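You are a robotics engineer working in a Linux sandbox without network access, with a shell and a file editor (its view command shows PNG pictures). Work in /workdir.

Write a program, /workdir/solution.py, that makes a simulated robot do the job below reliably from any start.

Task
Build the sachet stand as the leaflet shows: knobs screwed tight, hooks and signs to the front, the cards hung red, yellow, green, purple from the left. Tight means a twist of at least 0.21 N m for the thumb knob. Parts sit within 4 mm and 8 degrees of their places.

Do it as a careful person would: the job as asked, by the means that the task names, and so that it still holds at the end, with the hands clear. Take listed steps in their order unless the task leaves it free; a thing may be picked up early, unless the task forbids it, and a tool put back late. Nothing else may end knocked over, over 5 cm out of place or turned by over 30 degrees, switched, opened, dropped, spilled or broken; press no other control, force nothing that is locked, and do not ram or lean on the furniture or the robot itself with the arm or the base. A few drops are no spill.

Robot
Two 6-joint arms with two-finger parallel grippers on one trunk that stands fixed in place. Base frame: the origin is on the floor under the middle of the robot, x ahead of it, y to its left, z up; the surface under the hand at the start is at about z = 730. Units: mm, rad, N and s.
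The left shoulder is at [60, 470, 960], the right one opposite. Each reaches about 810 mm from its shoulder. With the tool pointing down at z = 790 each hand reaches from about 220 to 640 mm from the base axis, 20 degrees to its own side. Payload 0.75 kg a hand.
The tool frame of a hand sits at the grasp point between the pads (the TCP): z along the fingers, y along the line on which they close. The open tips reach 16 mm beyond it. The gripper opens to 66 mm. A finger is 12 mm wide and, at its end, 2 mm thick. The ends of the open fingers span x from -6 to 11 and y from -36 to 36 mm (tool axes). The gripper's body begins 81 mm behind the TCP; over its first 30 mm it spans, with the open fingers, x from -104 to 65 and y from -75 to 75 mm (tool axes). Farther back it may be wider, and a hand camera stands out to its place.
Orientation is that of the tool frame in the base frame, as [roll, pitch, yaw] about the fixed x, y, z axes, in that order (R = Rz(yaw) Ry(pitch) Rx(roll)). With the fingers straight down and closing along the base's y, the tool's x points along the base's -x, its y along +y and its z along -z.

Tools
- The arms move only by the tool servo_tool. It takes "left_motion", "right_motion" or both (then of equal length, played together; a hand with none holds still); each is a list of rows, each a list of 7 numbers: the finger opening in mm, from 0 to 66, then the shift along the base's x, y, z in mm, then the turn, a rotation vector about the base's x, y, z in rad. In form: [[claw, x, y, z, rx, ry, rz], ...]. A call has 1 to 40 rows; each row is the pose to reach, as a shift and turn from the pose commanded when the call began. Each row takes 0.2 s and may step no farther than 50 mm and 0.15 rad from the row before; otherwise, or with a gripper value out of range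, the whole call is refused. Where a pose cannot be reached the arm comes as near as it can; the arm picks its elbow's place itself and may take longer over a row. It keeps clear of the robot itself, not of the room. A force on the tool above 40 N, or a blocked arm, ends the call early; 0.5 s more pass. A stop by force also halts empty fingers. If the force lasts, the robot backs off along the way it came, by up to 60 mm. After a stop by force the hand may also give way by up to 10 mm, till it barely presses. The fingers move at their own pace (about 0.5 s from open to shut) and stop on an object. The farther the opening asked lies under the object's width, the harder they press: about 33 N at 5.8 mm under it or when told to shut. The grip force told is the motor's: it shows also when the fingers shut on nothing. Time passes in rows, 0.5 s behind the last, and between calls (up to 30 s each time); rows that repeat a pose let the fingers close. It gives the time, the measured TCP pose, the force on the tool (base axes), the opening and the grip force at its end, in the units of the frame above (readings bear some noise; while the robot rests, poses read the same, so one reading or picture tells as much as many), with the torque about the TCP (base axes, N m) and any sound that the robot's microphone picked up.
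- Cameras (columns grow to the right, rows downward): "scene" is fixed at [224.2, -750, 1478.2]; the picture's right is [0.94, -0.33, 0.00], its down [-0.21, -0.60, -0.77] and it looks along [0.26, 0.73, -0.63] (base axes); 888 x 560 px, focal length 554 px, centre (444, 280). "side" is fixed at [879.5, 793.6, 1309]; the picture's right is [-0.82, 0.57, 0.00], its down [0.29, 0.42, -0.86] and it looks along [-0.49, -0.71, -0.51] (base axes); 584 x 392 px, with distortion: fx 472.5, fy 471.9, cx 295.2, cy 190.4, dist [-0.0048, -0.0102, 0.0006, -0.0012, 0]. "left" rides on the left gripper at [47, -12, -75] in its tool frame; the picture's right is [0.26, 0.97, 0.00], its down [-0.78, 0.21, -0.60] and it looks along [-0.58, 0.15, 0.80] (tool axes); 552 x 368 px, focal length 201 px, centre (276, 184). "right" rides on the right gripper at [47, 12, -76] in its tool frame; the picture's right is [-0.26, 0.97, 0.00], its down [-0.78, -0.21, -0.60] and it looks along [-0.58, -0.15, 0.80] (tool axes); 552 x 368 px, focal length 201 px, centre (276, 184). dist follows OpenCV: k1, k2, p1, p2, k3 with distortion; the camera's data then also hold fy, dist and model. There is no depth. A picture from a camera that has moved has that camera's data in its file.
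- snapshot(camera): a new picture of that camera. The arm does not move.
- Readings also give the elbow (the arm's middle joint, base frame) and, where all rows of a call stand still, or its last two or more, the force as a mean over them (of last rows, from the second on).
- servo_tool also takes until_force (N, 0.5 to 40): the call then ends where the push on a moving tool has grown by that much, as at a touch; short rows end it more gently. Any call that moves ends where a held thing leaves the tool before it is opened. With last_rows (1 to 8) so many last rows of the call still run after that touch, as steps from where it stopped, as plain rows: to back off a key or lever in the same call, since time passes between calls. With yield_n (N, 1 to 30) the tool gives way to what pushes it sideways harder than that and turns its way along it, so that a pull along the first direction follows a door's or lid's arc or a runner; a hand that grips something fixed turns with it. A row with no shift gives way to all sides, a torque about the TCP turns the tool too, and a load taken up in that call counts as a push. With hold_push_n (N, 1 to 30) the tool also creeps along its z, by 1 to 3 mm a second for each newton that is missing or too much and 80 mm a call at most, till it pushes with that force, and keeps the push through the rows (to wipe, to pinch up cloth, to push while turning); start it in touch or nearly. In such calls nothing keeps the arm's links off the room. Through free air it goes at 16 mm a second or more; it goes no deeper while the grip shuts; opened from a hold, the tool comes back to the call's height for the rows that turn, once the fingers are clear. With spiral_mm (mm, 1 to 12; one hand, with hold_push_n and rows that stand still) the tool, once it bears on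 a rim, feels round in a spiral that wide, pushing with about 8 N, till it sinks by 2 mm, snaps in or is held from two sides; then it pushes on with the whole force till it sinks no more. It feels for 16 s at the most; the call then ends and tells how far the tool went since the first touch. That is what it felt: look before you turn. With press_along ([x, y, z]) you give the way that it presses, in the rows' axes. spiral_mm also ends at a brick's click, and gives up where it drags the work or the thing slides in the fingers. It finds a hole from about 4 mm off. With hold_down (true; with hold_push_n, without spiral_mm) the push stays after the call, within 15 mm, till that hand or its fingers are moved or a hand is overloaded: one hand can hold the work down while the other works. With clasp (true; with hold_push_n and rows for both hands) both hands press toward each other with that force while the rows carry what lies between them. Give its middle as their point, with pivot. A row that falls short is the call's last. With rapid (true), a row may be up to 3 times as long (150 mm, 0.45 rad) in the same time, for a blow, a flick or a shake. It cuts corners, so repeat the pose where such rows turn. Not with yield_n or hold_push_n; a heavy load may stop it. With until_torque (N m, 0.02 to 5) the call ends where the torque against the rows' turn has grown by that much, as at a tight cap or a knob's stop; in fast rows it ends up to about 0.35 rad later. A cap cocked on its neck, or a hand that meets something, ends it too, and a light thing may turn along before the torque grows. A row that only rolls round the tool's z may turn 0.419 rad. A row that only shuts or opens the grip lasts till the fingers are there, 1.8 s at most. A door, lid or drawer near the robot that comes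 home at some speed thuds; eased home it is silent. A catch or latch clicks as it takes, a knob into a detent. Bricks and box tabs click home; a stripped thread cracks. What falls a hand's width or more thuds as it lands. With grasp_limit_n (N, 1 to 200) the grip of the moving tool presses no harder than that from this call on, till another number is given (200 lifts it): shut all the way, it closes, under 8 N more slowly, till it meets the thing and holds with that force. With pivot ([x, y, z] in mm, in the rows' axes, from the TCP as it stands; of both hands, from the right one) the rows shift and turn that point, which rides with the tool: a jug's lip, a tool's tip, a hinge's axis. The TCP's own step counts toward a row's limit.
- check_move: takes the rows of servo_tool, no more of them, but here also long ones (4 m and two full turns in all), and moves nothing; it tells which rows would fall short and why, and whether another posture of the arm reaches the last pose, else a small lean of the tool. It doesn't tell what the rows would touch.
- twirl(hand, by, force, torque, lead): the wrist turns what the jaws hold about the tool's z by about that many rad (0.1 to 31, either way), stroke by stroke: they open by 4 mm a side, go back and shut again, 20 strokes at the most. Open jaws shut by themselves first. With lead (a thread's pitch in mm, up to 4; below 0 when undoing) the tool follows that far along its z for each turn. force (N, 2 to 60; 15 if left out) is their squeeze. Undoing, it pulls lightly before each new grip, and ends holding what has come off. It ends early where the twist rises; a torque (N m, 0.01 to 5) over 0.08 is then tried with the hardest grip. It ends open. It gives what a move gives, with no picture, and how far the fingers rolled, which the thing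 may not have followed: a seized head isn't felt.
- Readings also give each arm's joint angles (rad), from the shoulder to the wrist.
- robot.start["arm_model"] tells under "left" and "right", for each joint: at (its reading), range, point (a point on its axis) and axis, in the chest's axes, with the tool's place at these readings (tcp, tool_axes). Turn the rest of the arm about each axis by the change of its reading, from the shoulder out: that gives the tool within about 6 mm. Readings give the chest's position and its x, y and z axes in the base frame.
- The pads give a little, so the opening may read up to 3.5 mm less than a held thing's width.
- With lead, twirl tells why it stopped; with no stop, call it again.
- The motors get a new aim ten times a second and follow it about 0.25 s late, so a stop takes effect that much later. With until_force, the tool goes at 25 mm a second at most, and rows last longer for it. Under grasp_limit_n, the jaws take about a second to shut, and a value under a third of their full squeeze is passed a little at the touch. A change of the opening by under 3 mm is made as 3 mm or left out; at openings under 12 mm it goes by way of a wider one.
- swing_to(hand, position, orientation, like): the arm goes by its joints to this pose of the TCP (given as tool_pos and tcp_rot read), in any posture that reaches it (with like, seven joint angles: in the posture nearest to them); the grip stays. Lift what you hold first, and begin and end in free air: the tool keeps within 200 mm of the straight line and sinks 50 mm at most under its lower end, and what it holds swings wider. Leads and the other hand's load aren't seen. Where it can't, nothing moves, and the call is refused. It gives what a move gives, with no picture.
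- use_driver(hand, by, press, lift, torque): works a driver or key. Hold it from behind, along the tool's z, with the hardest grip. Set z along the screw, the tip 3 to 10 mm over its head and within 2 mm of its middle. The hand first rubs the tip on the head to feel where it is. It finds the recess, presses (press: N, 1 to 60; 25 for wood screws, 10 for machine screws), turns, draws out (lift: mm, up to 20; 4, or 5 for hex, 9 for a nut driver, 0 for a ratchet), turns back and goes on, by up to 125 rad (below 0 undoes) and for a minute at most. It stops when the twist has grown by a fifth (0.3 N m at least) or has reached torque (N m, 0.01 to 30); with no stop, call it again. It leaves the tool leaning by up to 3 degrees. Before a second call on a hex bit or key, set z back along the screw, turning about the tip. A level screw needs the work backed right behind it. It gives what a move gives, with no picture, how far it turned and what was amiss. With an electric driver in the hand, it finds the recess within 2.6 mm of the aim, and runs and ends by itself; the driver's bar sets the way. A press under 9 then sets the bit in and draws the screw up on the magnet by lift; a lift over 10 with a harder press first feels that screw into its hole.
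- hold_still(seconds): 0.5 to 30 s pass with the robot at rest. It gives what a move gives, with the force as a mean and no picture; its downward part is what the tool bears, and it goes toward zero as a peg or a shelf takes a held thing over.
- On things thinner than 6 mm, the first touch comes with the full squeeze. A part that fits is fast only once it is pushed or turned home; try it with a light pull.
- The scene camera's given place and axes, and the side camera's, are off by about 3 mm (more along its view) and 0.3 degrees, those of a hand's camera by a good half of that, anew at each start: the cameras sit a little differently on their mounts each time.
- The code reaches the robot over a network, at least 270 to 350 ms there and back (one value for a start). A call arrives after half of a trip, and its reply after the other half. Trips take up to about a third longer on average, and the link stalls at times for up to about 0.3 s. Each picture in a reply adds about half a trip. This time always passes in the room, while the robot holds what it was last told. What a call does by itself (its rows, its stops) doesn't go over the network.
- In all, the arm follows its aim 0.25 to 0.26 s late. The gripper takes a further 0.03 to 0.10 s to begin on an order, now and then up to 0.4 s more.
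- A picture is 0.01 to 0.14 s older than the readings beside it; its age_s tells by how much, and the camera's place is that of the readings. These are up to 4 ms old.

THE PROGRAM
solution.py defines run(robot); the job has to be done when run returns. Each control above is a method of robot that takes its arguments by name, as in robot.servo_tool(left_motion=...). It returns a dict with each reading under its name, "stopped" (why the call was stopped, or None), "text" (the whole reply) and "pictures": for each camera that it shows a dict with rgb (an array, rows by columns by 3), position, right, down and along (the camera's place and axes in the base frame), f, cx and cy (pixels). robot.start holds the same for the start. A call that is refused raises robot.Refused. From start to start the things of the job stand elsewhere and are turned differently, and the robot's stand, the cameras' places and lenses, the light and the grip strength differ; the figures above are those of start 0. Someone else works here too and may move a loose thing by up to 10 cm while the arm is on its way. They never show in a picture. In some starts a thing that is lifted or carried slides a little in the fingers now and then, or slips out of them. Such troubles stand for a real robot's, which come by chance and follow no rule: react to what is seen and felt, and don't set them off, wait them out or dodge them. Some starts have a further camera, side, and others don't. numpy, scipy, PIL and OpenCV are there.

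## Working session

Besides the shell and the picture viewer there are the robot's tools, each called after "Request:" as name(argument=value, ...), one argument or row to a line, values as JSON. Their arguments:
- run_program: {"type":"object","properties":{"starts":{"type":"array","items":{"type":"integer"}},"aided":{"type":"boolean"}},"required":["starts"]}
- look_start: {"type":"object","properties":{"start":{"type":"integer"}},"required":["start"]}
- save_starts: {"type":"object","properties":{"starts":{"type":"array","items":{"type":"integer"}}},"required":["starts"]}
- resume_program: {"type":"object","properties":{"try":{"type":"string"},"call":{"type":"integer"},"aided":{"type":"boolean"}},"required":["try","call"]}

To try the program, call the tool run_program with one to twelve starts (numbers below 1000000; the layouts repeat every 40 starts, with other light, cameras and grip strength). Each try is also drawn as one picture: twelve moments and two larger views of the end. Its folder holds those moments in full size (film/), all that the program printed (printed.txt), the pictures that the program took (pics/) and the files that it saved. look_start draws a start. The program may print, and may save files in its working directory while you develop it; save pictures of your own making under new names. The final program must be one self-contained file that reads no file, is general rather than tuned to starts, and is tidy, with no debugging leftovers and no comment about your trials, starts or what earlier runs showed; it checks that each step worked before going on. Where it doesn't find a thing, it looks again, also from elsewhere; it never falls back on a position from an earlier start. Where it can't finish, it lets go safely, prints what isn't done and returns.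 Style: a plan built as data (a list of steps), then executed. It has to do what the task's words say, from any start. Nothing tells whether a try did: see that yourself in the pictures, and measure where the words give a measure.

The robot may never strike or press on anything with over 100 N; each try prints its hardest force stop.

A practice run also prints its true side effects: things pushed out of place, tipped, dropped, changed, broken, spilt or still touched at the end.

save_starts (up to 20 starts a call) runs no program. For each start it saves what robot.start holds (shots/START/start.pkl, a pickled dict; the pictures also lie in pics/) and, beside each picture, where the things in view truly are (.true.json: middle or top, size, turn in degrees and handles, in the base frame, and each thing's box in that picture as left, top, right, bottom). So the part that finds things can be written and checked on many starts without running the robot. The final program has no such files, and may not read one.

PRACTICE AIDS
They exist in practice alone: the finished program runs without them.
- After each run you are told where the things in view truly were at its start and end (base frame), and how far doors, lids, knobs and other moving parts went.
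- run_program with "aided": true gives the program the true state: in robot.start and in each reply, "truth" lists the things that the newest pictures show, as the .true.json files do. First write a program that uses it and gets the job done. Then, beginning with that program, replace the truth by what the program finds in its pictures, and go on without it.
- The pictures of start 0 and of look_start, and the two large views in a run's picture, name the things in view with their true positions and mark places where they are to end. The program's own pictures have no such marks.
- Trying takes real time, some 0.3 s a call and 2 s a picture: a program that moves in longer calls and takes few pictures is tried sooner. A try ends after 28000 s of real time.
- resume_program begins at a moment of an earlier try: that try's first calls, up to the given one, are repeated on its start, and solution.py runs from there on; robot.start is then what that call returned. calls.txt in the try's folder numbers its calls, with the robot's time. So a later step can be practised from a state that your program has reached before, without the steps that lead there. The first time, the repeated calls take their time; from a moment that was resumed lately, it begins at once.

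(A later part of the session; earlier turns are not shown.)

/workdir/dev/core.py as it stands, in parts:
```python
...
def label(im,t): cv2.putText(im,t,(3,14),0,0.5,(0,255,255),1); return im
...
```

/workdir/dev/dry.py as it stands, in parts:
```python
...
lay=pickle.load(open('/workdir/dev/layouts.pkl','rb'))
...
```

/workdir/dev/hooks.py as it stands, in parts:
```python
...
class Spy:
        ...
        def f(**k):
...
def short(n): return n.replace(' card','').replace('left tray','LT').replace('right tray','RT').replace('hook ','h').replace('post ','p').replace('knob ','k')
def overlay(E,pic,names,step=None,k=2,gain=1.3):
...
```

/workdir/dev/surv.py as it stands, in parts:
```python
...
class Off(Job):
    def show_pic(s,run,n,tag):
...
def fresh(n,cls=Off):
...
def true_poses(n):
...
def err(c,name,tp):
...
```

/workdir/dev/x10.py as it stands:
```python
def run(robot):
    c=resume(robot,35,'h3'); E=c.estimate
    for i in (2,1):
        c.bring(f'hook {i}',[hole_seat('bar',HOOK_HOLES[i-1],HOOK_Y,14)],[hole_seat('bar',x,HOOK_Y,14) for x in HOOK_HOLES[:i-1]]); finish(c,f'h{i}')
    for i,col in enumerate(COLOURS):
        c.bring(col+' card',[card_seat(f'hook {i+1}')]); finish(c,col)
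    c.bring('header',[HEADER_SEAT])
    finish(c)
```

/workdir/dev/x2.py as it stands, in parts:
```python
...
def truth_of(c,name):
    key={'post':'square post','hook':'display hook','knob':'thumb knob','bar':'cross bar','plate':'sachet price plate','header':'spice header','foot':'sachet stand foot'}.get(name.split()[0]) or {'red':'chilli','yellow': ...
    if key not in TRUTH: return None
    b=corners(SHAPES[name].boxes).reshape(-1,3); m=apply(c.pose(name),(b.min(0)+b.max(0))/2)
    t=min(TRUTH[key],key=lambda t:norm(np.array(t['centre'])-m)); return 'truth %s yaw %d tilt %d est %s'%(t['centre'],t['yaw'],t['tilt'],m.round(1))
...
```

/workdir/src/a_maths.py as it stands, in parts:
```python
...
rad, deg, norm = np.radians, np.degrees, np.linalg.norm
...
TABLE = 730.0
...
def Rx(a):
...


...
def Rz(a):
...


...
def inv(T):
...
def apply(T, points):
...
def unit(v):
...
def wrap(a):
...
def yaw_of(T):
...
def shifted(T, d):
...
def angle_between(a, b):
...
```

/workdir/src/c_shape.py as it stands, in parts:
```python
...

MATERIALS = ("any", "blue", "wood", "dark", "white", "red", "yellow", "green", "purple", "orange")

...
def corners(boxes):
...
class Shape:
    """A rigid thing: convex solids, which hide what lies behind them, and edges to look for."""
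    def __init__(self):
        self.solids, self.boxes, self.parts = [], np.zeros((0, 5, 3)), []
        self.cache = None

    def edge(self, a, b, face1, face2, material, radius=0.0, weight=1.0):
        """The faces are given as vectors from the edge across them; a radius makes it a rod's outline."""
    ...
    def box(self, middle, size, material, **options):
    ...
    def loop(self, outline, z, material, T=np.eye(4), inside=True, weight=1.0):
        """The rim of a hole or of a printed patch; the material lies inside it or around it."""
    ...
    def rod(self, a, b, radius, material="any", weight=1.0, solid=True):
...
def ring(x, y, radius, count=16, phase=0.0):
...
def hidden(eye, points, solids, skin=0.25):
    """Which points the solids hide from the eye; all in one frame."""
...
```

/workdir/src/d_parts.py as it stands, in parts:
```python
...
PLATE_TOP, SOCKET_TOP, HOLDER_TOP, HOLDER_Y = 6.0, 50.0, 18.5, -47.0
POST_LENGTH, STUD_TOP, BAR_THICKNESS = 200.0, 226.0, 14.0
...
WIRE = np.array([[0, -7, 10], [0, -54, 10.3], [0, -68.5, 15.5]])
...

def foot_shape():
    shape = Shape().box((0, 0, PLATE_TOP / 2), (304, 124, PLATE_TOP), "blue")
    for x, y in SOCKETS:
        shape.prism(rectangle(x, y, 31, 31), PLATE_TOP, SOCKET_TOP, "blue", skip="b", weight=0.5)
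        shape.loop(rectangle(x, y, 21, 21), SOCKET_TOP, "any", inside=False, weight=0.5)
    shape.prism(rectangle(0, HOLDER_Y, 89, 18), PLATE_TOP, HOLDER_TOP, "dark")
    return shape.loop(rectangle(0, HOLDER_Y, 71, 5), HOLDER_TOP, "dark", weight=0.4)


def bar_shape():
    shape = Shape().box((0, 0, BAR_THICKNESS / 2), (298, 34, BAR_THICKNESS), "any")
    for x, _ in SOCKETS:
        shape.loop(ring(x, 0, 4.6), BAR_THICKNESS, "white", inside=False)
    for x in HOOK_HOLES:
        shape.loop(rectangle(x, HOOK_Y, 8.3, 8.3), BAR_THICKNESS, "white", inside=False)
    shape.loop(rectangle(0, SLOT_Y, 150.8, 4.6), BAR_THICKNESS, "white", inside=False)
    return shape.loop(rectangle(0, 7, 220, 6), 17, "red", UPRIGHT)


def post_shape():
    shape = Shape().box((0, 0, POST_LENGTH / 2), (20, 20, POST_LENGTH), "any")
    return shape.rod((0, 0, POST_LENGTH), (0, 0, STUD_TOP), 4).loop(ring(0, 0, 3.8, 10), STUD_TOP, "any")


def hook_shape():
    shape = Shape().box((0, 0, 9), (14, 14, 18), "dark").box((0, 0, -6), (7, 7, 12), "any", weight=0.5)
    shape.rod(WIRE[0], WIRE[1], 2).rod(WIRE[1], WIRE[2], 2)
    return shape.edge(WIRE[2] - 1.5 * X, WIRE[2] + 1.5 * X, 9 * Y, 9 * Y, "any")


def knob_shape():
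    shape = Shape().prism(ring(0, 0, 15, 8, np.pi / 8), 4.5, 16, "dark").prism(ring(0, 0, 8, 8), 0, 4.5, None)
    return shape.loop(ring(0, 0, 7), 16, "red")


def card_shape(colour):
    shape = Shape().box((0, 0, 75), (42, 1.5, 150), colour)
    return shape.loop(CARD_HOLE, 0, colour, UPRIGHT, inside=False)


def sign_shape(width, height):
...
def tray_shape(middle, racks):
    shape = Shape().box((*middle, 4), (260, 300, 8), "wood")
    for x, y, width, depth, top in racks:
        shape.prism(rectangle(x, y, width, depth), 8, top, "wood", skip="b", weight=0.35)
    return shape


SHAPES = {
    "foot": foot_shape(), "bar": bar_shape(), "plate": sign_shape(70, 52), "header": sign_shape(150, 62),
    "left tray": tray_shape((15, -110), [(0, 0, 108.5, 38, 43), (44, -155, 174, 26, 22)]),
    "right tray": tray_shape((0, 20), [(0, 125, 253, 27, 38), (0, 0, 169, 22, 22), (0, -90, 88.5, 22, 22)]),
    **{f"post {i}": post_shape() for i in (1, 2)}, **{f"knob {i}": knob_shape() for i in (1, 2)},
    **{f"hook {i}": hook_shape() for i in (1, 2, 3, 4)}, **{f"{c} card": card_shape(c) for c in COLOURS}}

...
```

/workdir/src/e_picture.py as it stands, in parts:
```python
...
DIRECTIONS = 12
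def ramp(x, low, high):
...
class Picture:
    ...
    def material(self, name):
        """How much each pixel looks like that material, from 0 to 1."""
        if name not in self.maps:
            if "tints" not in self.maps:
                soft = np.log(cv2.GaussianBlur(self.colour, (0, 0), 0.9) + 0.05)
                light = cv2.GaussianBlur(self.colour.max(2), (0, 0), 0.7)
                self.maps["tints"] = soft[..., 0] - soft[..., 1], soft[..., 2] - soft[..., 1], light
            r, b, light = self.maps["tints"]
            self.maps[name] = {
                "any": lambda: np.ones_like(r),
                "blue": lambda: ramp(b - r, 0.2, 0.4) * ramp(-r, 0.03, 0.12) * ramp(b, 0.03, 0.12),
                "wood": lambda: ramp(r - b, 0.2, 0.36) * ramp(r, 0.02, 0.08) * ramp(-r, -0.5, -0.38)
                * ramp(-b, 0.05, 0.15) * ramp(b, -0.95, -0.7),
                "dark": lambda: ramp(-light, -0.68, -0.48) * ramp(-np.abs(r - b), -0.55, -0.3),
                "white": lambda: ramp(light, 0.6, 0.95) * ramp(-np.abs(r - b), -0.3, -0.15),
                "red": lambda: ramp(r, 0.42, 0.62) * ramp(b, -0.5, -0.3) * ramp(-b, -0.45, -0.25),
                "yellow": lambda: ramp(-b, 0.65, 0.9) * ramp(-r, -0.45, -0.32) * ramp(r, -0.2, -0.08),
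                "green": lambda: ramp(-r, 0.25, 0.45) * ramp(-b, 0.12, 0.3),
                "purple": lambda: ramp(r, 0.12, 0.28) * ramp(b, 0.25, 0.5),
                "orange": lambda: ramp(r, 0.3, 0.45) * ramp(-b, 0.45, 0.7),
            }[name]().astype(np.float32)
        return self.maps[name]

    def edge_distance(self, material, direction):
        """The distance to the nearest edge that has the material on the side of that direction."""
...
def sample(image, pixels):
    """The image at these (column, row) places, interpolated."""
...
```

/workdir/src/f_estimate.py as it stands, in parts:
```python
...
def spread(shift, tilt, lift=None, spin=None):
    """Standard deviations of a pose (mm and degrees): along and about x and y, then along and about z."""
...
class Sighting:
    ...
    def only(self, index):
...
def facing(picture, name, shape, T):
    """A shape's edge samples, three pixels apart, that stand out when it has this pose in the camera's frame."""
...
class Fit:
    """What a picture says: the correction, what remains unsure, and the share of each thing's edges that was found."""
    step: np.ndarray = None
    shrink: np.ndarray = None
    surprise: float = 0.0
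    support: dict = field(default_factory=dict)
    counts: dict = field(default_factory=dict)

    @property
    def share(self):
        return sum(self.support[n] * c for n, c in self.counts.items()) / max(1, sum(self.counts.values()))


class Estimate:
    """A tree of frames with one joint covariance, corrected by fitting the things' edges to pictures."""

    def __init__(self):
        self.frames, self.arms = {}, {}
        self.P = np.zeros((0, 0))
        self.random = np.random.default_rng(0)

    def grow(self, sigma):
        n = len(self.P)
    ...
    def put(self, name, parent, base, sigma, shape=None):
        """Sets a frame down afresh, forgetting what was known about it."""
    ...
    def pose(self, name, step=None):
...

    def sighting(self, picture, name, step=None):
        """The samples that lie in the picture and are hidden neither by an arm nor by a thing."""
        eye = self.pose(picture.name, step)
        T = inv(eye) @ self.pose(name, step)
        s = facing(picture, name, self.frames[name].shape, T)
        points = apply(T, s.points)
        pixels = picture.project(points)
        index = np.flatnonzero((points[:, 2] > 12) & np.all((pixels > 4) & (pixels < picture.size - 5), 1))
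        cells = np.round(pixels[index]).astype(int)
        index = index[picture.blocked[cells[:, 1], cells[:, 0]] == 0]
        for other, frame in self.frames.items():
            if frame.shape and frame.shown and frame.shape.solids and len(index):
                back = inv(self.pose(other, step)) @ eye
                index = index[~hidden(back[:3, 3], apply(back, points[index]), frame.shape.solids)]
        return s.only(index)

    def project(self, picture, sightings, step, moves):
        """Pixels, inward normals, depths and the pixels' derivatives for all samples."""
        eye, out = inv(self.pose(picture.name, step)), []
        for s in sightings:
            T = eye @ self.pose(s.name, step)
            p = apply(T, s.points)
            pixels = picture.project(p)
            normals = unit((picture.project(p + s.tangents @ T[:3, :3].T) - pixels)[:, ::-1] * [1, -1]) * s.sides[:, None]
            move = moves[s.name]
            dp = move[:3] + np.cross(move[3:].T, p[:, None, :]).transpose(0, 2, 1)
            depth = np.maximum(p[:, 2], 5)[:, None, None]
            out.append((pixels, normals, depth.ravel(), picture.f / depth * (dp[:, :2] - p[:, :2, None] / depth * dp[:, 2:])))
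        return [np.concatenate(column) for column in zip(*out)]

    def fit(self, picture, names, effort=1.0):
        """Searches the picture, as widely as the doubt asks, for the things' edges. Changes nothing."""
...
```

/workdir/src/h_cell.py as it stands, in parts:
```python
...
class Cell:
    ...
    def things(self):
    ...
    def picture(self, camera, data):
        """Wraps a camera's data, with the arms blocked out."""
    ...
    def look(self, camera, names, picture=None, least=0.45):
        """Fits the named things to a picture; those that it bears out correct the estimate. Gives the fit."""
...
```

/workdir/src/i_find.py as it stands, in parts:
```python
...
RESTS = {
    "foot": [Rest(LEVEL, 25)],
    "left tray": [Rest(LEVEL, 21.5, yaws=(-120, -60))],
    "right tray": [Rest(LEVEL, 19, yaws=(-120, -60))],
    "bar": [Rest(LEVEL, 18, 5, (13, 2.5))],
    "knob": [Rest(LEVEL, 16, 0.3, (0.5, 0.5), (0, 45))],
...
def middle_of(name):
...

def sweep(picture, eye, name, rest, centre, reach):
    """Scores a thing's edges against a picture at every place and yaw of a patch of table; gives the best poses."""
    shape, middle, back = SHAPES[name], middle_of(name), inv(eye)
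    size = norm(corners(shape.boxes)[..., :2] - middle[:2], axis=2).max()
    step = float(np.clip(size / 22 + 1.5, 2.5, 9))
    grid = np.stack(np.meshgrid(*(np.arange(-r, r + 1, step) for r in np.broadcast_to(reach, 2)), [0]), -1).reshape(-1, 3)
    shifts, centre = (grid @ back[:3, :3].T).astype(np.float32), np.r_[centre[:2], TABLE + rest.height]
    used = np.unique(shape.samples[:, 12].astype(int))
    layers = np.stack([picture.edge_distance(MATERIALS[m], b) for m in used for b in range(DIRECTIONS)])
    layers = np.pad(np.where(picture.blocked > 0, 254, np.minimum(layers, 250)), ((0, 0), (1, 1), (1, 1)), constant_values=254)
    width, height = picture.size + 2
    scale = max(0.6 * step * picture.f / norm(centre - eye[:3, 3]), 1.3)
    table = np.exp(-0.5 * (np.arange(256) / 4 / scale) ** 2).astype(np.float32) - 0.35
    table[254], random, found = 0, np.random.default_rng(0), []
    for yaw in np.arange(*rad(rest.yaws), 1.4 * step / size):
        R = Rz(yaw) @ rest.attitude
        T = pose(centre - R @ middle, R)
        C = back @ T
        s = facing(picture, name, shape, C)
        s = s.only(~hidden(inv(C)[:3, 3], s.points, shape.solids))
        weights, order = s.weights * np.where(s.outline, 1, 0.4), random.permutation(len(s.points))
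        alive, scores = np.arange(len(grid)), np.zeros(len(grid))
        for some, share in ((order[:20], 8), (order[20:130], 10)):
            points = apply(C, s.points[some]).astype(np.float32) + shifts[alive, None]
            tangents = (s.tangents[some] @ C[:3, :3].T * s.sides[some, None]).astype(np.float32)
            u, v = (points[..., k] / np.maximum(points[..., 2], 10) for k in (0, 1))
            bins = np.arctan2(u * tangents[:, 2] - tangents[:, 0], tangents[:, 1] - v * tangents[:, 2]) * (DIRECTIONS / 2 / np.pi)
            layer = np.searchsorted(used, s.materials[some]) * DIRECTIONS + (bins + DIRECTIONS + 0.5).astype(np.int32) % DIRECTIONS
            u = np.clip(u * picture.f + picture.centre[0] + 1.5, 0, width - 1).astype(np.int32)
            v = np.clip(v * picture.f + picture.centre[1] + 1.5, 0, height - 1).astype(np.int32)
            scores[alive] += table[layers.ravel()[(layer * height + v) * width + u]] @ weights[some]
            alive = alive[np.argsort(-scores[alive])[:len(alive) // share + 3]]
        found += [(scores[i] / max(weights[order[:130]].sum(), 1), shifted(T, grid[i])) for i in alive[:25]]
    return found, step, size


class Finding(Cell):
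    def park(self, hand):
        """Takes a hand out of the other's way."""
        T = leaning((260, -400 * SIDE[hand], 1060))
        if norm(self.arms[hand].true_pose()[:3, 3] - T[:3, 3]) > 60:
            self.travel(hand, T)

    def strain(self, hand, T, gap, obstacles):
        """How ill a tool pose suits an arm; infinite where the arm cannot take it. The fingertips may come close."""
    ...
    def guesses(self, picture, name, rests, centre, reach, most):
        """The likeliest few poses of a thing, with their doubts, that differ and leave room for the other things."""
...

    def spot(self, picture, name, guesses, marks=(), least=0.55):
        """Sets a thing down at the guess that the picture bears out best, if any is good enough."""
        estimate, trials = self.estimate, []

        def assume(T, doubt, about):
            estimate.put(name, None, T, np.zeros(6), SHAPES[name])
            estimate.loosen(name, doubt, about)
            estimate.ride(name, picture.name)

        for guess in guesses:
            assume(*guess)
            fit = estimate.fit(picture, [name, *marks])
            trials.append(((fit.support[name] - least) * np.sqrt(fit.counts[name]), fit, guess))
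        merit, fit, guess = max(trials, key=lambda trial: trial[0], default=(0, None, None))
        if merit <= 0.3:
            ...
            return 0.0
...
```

View /workdir/v/m.png

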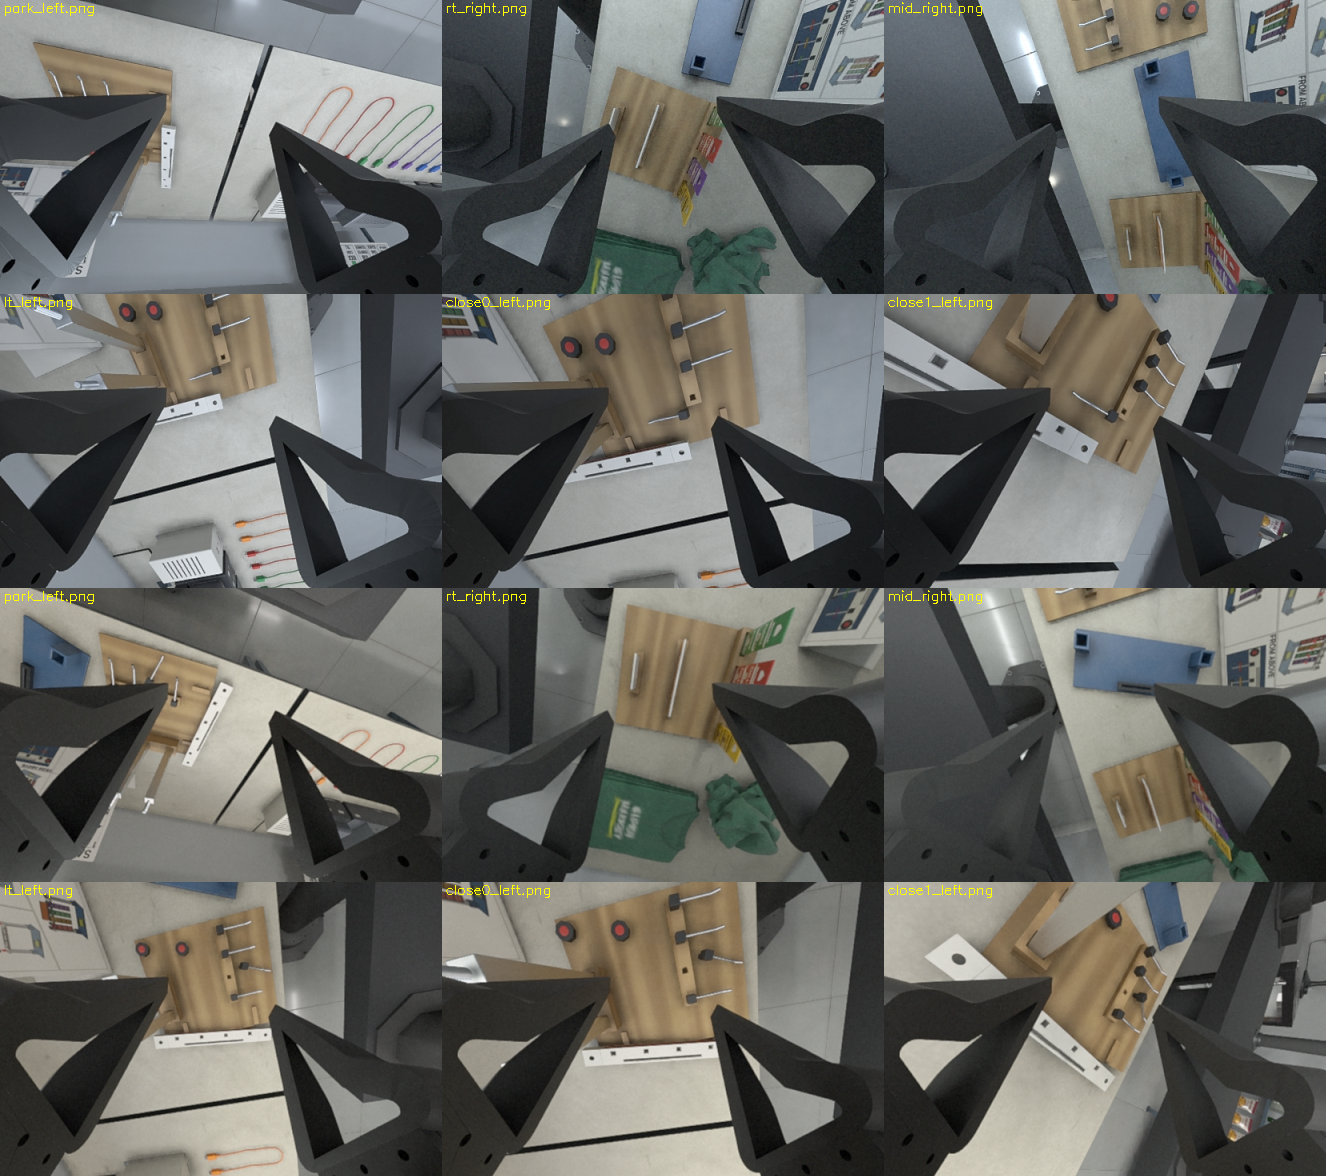

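```bash
cd /workdir && python3 - <<'E'
import re
s=open('src/c_shape.py').read()
s=s.replace('"purple", "orange")','"purple", "steel")')
s=s.replace('''        self.cache = None

''','''        self.cache, self.spots = None, np.zeros((0, 7))

    def paint(self, points, normal, material):
        """Spots that show a material to whoever faces them; with no normal, to all sides."""
        rest = np.tile(np.r_[normal, MATERIALS.index(material)], (len(points), 1))
        self.spots = np.vstack([self.spots, np.c_[points, rest]])
        return self

''',1)
open('src/c_shape.py','w').write(s)
s=open('src/e_picture.py').read()
s=s.replace('''                "orange": lambda: ramp(r, 0.3, 0.45) * ramp(-b, 0.45, 0.7),''','''                "steel": lambda: ramp(light, 0.3, 0.5) * ramp(-np.abs(r - b), -0.36, -0.2),''')
open('src/e_picture.py','w').write(s)
s=open('src/d_parts.py').read()
s=s.replace('''def foot_shape():
    shape = Shape().box((0, 0, PLATE_TOP / 2), (304, 124, PLATE_TOP), "blue")
''','''def lattice(xs, ys, zs):
    return np.array([(x, y, z) for x in xs for y in ys for z in zs], float)


def foot_shape():
    shape = Shape().box((0, 0, PLATE_TOP / 2), (304, 124, PLATE_TOP), "blue")
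    shape.paint(lattice((-135, -70, 70, 135), (-45, -5), [PLATE_TOP]), Z, "blue").paint(lattice((-60, 0, 60), [45], [PLATE_TOP]), Z, "blue")
    shape.paint(lattice((-30, 0, 30), [HOLDER_Y], [HOLDER_TOP]), Z, "dark")
''')
s=s.replace('''    shape = Shape().box((0, 0, BAR_THICKNESS / 2), (298, 34, BAR_THICKNESS), "any")
''','''    shape = Shape().box((0, 0, BAR_THICKNESS / 2), (298, 34, BAR_THICKNESS), "any")
    shape.paint(lattice((-114, -62, 0, 62, 114), [-5], [BAR_THICKNESS]), Z, "white").paint(lattice((-112, 112), [9], [BAR_THICKNESS]), Z, "white")
    shape.paint(lattice((-90, -30, 30, 90), [-17], [7]), -Y, "red")
''')
s=s.replace('''    shape = Shape().box((0, 0, POST_LENGTH / 2), (20, 20, POST_LENGTH), "any")
''','''    shape = Shape().box((0, 0, POST_LENGTH / 2), (20, 20, POST_LENGTH), "any")
    for side in (X, Y, -X, -Y):
        shape.paint(lattice([0], [0], (20, 60, 100, 140, 180)) + 10 * side, side, "steel")
''')
s=s.replace('''    shape.rod(WIRE[0], WIRE[1], 2).rod(WIRE[1], WIRE[2], 2)
''','''    shape.rod(WIRE[0], WIRE[1], 2).rod(WIRE[1], WIRE[2], 2).paint(np.linspace((0, -16, 10), WIRE[1], 5), 0 * Z, "steel")
    shape.paint(lattice((-3, 3), (-3, 3), [18]), Z, "dark")
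    for side in (X, Y, -X):
        shape.paint(lattice([0], [0], (5, 13)) + 7 * side, side, "dark")
''')
s=s.replace('''    return shape.loop(ring(0, 0, 7), 16, "red")
''','''    shape.paint(np.c_[ring(0, 0, 3, 4), [16] * 4], Z, "red").paint(np.c_[ring(0, 0, 11, 6), [16] * 6], Z, "dark")
    return shape.loop(ring(0, 0, 7), 16, "red")
''')
s=s.replace('''    shape = Shape().box((0, 0, 75), (42, 1.5, 150), colour)
''','''    shape = Shape().box((0, 0, 75), (42, 1.5, 150), colour)
    for side in (Y, -Y):
        shape.paint(lattice((-14, 14), [0], (45, 75, 105, 120, 140)) + 0.75 * side, side, colour)
''')
s=s.replace('''    shape = Shape().box((*middle, 4), (260, 300, 8), "wood")
''','''    shape = Shape().box((*middle, 4), (260, 300, 8), "wood")
    shape.paint(lattice((-115, -40, 40, 115), (-135, -60, 60, 135), [8]) + (*middle, 0), Z, "wood")
''')
open('src/d_parts.py','w').write(s)

s=open('src/f_estimate.py').read()
old=s[s.index('    def sighting(self'):s.index('    def project(self')]
new='''    def visible(self, picture, name, points, step=None, skin=0.25):
        """Which of a thing's points lie in the picture, hidden neither by an arm nor by a thing; and their pixels."""
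        eye = self.pose(picture.name, step)
        points = apply(inv(eye) @ self.pose(name, step), points)
        pixels = picture.project(points)
        index = np.flatnonzero((points[:, 2] > 12) & np.all((pixels > 4) & (pixels < picture.size - 5), 1))
        cells = np.round(pixels[index]).astype(int)
        index = index[picture.blocked[cells[:, 1], cells[:, 0]] == 0]
        for other, frame in self.frames.items():
            if frame.shape and frame.shown and frame.shape.solids and len(index):
                back = inv(self.pose(other, step)) @ eye
                index = index[~hidden(back[:3, 3], apply(back, points[index]), frame.shape.solids, skin)]
        return index, pixels[index]

    def sighting(self, picture, name, step=None):
        s = facing(picture, name, self.frames[name].shape, inv(self.pose(picture.name, step)) @ self.pose(name, step))
        return s.only(self.visible(picture, name, s.points, step)[0])

    def likeness(self, picture, name, step=None):
        """For each of a thing's spots that the picture shows, how much it has the colour that it should."""
        spots = self.frames[name].shape.turned_to((inv(self.pose(name, step)) @ self.pose(picture.name, step))[:3, 3])
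        index, pixels = self.visible(picture, name, spots[:, :3], step, 2.1)
        return np.array([sample(picture.material(MATERIALS[int(m)]), pixel[None])[0] for m, pixel in zip(spots[index, 6], pixels)])

'''
s=s.replace(old,new)
open('src/f_estimate.py','w').write(s)
s=open('src/c_shape.py').read()
s=s.replace('''    @property
    def samples''','''    def turned_to(self, eye):
        """The spots that face an eye in the shape's frame."""
        normals = self.spots[:, 3:6]
        return self.spots[(unit(eye - self.spots[:, :3]) * normals).sum(1) >= 0.3 * norm(normals, axis=1)]

    @property
    def samples''')
open('src/c_shape.py','w').write(s)

s=open('src/i_find.py').read()
old=s[s.index('def sweep('):s.index('class Finding')]
new='''def sweep(picture, eye, name, rest, centre, reach):
    """Scores a thing's colours and edges against a picture at every place and yaw of a patch of table; gives the best."""
    shape, middle, back = SHAPES[name], middle_of(name), inv(eye)
    size = norm(corners(shape.boxes)[..., :2] - middle[:2], axis=2).max()
    step = float(np.clip(size / 25 + 1.2, 2.5, 9))
    grid = np.stack(np.meshgrid(*(np.arange(-r, r + 1, step) for r in np.broadcast_to(reach, 2)), [0]), -1).reshape(-1, 3)
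    shifts, centre = (grid @ back[:3, :3].T).astype(np.float32), np.r_[centre[:2], TABLE + rest.height]
    scale = max(0.6 * step * picture.f / norm(centre - eye[:3, 3]), 1.3)
    kinds, paints = np.unique(shape.samples[:, 12].astype(int)), np.unique(shape.spots[:, 6].astype(int))
    nearness = np.exp(-0.5 * (np.arange(256) / 4 / scale) ** 2) - 0.35
    layers = [(100 * nearness).astype(np.int8)[picture.edge_distance(MATERIALS[m], b)] for m in kinds for b in range(DIRECTIONS)]
    layers += [(100 * cv2.dilate(picture.material(MATERIALS[m]), None) - 60).astype(np.int8) for m in paints]
    layers = np.pad(np.stack(layers) * (picture.blocked == 0), ((0, 0), (1, 1), (1, 1)))
    (width, height), random, found = picture.size + 2, np.random.default_rng(0), []

    def read(points, alive, layer_at):
        points = points.astype(np.float32) + shifts[alive, None]
        u, v = (points[..., k] / np.maximum(points[..., 2], 10) for k in (0, 1))
        column = np.clip(u * picture.f + picture.centre[0] + 1.5, 0, width - 1).astype(np.int32)
        row = np.clip(v * picture.f + picture.centre[1] + 1.5, 0, height - 1).astype(np.int32)
        return layers.ravel()[(layer_at(u, v) * height + row) * width + column] / 100

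    for yaw in np.arange(*rad(rest.yaws), 1.4 * step / size):
        R = Rz(yaw) @ rest.attitude
        T = pose(centre - R @ middle, R)
        C, alive, scores = back @ T, np.arange(len(grid)), np.zeros(len(grid))
        spots, s = shape.turned_to(inv(C)[:3, 3]), facing(picture, name, shape, C)
        if len(spots):
            scores += 0.6 * read(apply(C, spots[:, :3]), alive, lambda u, v: len(kinds) * DIRECTIONS + np.searchsorted(paints, spots[:, 6])).mean(1)
            alive = np.flatnonzero(scores > min(scores.max() - 0.2, np.percentile(scores, 97)))
        s = s.only(~hidden(inv(C)[:3, 3], s.points, shape.solids))
        s = s.only(random.permutation(len(s.points))[:130])
        weights = s.weights * np.where(s.outline, 1, 0.4)
        for some in (slice(20), slice(20, None)):
            t = (s.tangents[some] @ C[:3, :3].T * s.sides[some, None]).astype(np.float32).T
            first = np.searchsorted(kinds, s.materials[some]) * DIRECTIONS
            bins = lambda u, v: (np.arctan2(u * t[2] - t[0], t[1] - v * t[2]) * DIRECTIONS / 2 / np.pi + DIRECTIONS + 0.5).astype(np.int32)
            scores[alive] += read(apply(C, s.points[some]), alive, lambda u, v: first + bins(u, v) % DIRECTIONS) @ weights[some] / weights.sum()
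            alive = alive[np.argsort(-scores[alive])[:len(alive) // 6 + 60]]
        found += [(scores[i], shifted(T, grid[i])) for i in alive[:40]]
    return found, step, size


'''
s=s.replace(old,new)
s=s.replace('''            trials.append(((fit.support[name] - least) * np.sqrt(fit.counts[name]), fit, guess))''','''            trials.append((self.evidence(picture, name, fit), fit, guess))''')
s=s.replace('''    def spot(self, picture, name, guesses, marks=(), least=0.55):''','''    def evidence(self, picture, name, fit):
        """How well a picture bears a thing out by its edges and colours: above zero for it, below against it."""
        colours = self.estimate.likeness(picture, name, fit.step)
        share = (12 * fit.support[name] + min(len(colours), 8) * colours.sum() / max(len(colours), 1)) / (12 + min(len(colours), 8))
        return (share - 0.6) * np.sqrt(fit.counts[name])

    def spot(self, picture, name, guesses, marks=()):''')
open('src/i_find.py','w').write(s)
E
cat > /tmp/t.py <<'E'
exec(open('/workdir/dev/surv.py').read())
Zn={'foot':((460,-50),(200,250)),'left tray':((450,280),(160,220)),'right tray':((450,-380),(160,220))}
ims=[]
for n in (0,5,9,16,18,22,27):
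    tp=true_poses(n); o='%2d'%n
    c,st_=fresh(n); E=c.estimate
    p=c.picture('scene',st_['pictures']['scene'])
    for name,(ce,re) in Zn.items():
        g=c.guesses(p,name,RESTS[name],np.array(ce),np.array(re),4); m=c.spot(p,name,g); o+=' | %4.1f %s'%(m,err(c,name,tp) if m else '    -    ')
    for i,x in ((1,-35),(2,35)): E.put(f'post {i}','left tray',pose((x,0,8)),spread(.4,.5,.1,1),SHAPES['post 1'])
    for tag in ('park_left','lt_left'):
        p=c.show_pic(37,n,tag); f=c.look('left',['left tray','foot','post 1','post 2'],p); o+=' %d/%d'%(100*f.support['left tray'],f.counts['left tray'])
    print(o)
    for tag in ('close0','close1'):
        p=c.show_pic(37,n,tag); f=c.look('left',['left tray','foot','post 1','post 2'],p); o='   %d/%d'%(100*f.support['left tray'],f.counts['left tray'])
        for name in ('bar','knob 1','knob 2','hook 1','hook 2','hook 3','hook 4'):
            if name in E.frames: E.frames[name].shown=False
        miss=[]
        for i in range(4):
            name=f'hook {i+1}'; E.put(name,'left tray',pose((-30+48*i,-155,22),Rx(rad(3))),spread(.4,1.5,.4,2),SHAPES[name]); f=E.fit(p,[name]); e=c.evidence(p,name,f)
            o+=' %.1f(%d %d)'%(e,100*f.support[name],100*np.r_[E.likeness(p,name,f.step),0][:-1].mean() if f.counts[name] else -1)
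            if e<.8: miss.append(i+1); E.frames[name].shown=False
        for name,ce,re in [('bar',(-70,-110),(110,190))]+[(f'knob {i}',(90,-30),100) for i in (1,2)]+[(f'hook {i}',(42,-175),(130,160)) for i in miss]:
            t=time.process_time()
            g=c.guesses(p,name,RESTS[name.split()[0]],apply(c.pose('left tray'),(*ce,0)),np.array(re) if name!='bar' else np.array((190,110)),5); t1=time.process_time()-t; m=c.spot(p,name,g)
            if m:
                key={'bar':'cross bar','knob':'thumb knob','hook':'display hook'}[name.split()[0]]; mid=apply(c.pose(name),middle_of(name)); mid=apply(tp['left tray'],apply(inv(c.pose('left tray')),mid))
                tr=min(lay[n]['T'][key],key=lambda t:norm(mid-t['centre']))
                o+=' | %s %.1f d%.0f y%.0f t%.0f/%d'%(short(name),m,norm(mid-tr['centre']),0 if 'knob' in name else deg(wrap(yaw_of(c.pose(name))-rad(tr['yaw']))),angle_between(c.pose(name)[:3,2],Z),tr['tilt'])
            else: o+=' | %s --'%short(name)
            if 'knob' not in name: o+=' (%.1f)'%(time.process_time()-t)
        print(o,flush=True); ims.append(label(overlay(E,p,c.things(),k=1)[:240,80:480].copy(),str(n)))
grid(ims,4,'/workdir/v/m.png')
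E
python3 /tmp/t.py 2>&1 | grep -v Warn
```

```text
 0 |  2.5  7.9/ 0.3 |  3.8  6.2/ 0.0 |  5.1  5.0/ 0.2 78/177 92/204
   72/288 2.5(100 100) 2.4(93 100) 2.1(81 100) 1.5(65 99) | bar 4.0 d65 y-1 t30/32 (0.8) | k1 2.7 d1 y0 t0/0 | k2 2.6 d1 y0 t0/0
   93/233 2.3(96 87) 2.1(88 86) 1.9(80 86) 2.6(91 95) | bar 4.7 d9 y-1 t37/32 (0.6) | k1 2.8 d1 y0 t0/0 | k2 2.7 d2 y0 t0/0
 5 |  3.8  1.9/ 0.3 |  3.8  4.7/ 0.3 |  3.9  1.8/ 0.2 83/202 91/186
   92/276 2.7(99 100) 2.6(97 100) 2.7(94 100) 2.2(82 98) | bar 6.1 d1 y-1 t1/0 (0.6) | k1 2.4 d1 y0 t0/0 | k2 2.3 d1 y0 t0/0
   92/245 2.2(91 96) 2.3(93 96) 1.9(85 93) 0.7(52 96) | bar 6.5 d1 y-1 t7/0 (0.9) | k1 2.4 d0 y0 t0/0 | k2 -- | h4 1.9 d19 y167 t95/3 (1.2)
 9 |  6.0  3.9/ 0.0 |  4.3  0.4/ 0.1 |  3.0 14.9/ 0.3 86/151 82/209
   79/253 -3.8(8 3) 2.4(86 100) 1.5(65 100) -0.0(0 -1) | bar 4.7 d4 y-2 t28/5 (0.7) | k1 2.6 d1 y0 t0/0 | k2 2.6 d1 y0 t0/0 | h1 2.6 d6 y0 t13/19 (1.3) | h4 2.1 d3 y-1 t7/19 (1.3)
   87/301 -3.6(6 0) 2.5(95 97) 2.6(95 97) 2.3(85 99) | bar 1.2 d313 y-88 t4/5 (0.8) | k1 2.0 d1 y0 t0/0 | k2 -- | h1 2.6 d3 y2 t16/19 (1.2)
16 |  0.0     -     |  4.8  7.7/ 0.4 |  3.8 24.7/ 0.0 85/149 94/259
   93/291 2.6(99 100) 2.7(99 100) -1.2(42 45) 2.1(80 99) | bar 3.3 d3 y-0 t17/19 (0.6) | k1 2.6 d0 y0 t0/0 | k2 2.4 d1 y0 t0/0 | h3 2.6 d3 y-1 t14/16 (1.1)
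   95/228 2.5(100 99) 2.5(92 98) -3.3(14 7) 2.3(91 99) | bar 4.1 d2 y1 t17/19 (0.7) | k1 1.6 d1 y0 t0/0 | k2 1.5 d0 y0 t0/0 | h3 2.5 d3 y-2 t14/16 (1.3)
18 |  3.3 12.5/ 0.9 |  3.5 15.4/ 0.3 |  6.4  8.1/ 0.6 78/163 84/271
   81/259 2.7(100 100) 2.9(100 100) -2.9(16 28) 1.7(100 96) | bar 4.3 d3 y1 t24/4 (0.8) | k1 2.6 d1 y0 t0/0 | k2 2.7 d1 y0 t0/0 | h3 2.9 d4 y-0 t7/6 (1.5)
   85/196 2.9(100 99) 2.7(96 98) -3.4(20 0) 2.3(88 99) | bar 5.9 d1 y-0 t5/4 (0.7) | k1 1.8 d0 y0 t0/0 | k2 1.3 d1 y0 t0/0 | h3 2.7 d3 y1 t6/6 (1.4)
22 |  3.9  1.2/ 0.5 |  1.7  5.2/ 0.1 |  6.2  3.2/ 0.2 70/185 66/216
   75/252 2.4(97 90) 2.4(90 100) 2.3(82 100) -1.6(25 0) | bar 6.3 d4 y-0 t13/0 (0.6) | k1 2.6 d0 y0 t0/0 | k2 2.5 d0 y0 t0/0 | h4 -- (1.1)
   95/301 2.8(98 97) 2.4(91 93) 2.4(91 96) 0.0(54 69) | bar 5.2 d61 y0 t2/0 (0.7) | k1 2.1 d1 y0 t0/0 | k2 1.8 d1 y0 t0/0 | h4 2.1 d16 y-12 t100/102 (1.4)
27 |  3.0 13.6/ 0.1 |  3.7 19.0/ 1.7 |  4.3  9.5/ 0.1 71/161 73/256
   76/285 2.5(97 97) -2.8(27 5) 2.7(92 100) 2.5(89 95) | bar 3.3 d62 y1 t22/6 (0.8) | k1 2.6 d1 y0 t0/0 | k2 2.5 d1 y0 t0/0 | h2 2.5 d3 y-2 t15/19 (1.3)
   74/300 1.8(82 94) -2.9(21 6) 1.6(81 89) 1.5(77 93) | bar 6.0 d1 y-1 t4/6 (0.8) | k1 2.0 d1 y0 t0/0 | k2 -- | h2 1.5 d18 y153 t91/3 (1.2)
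```

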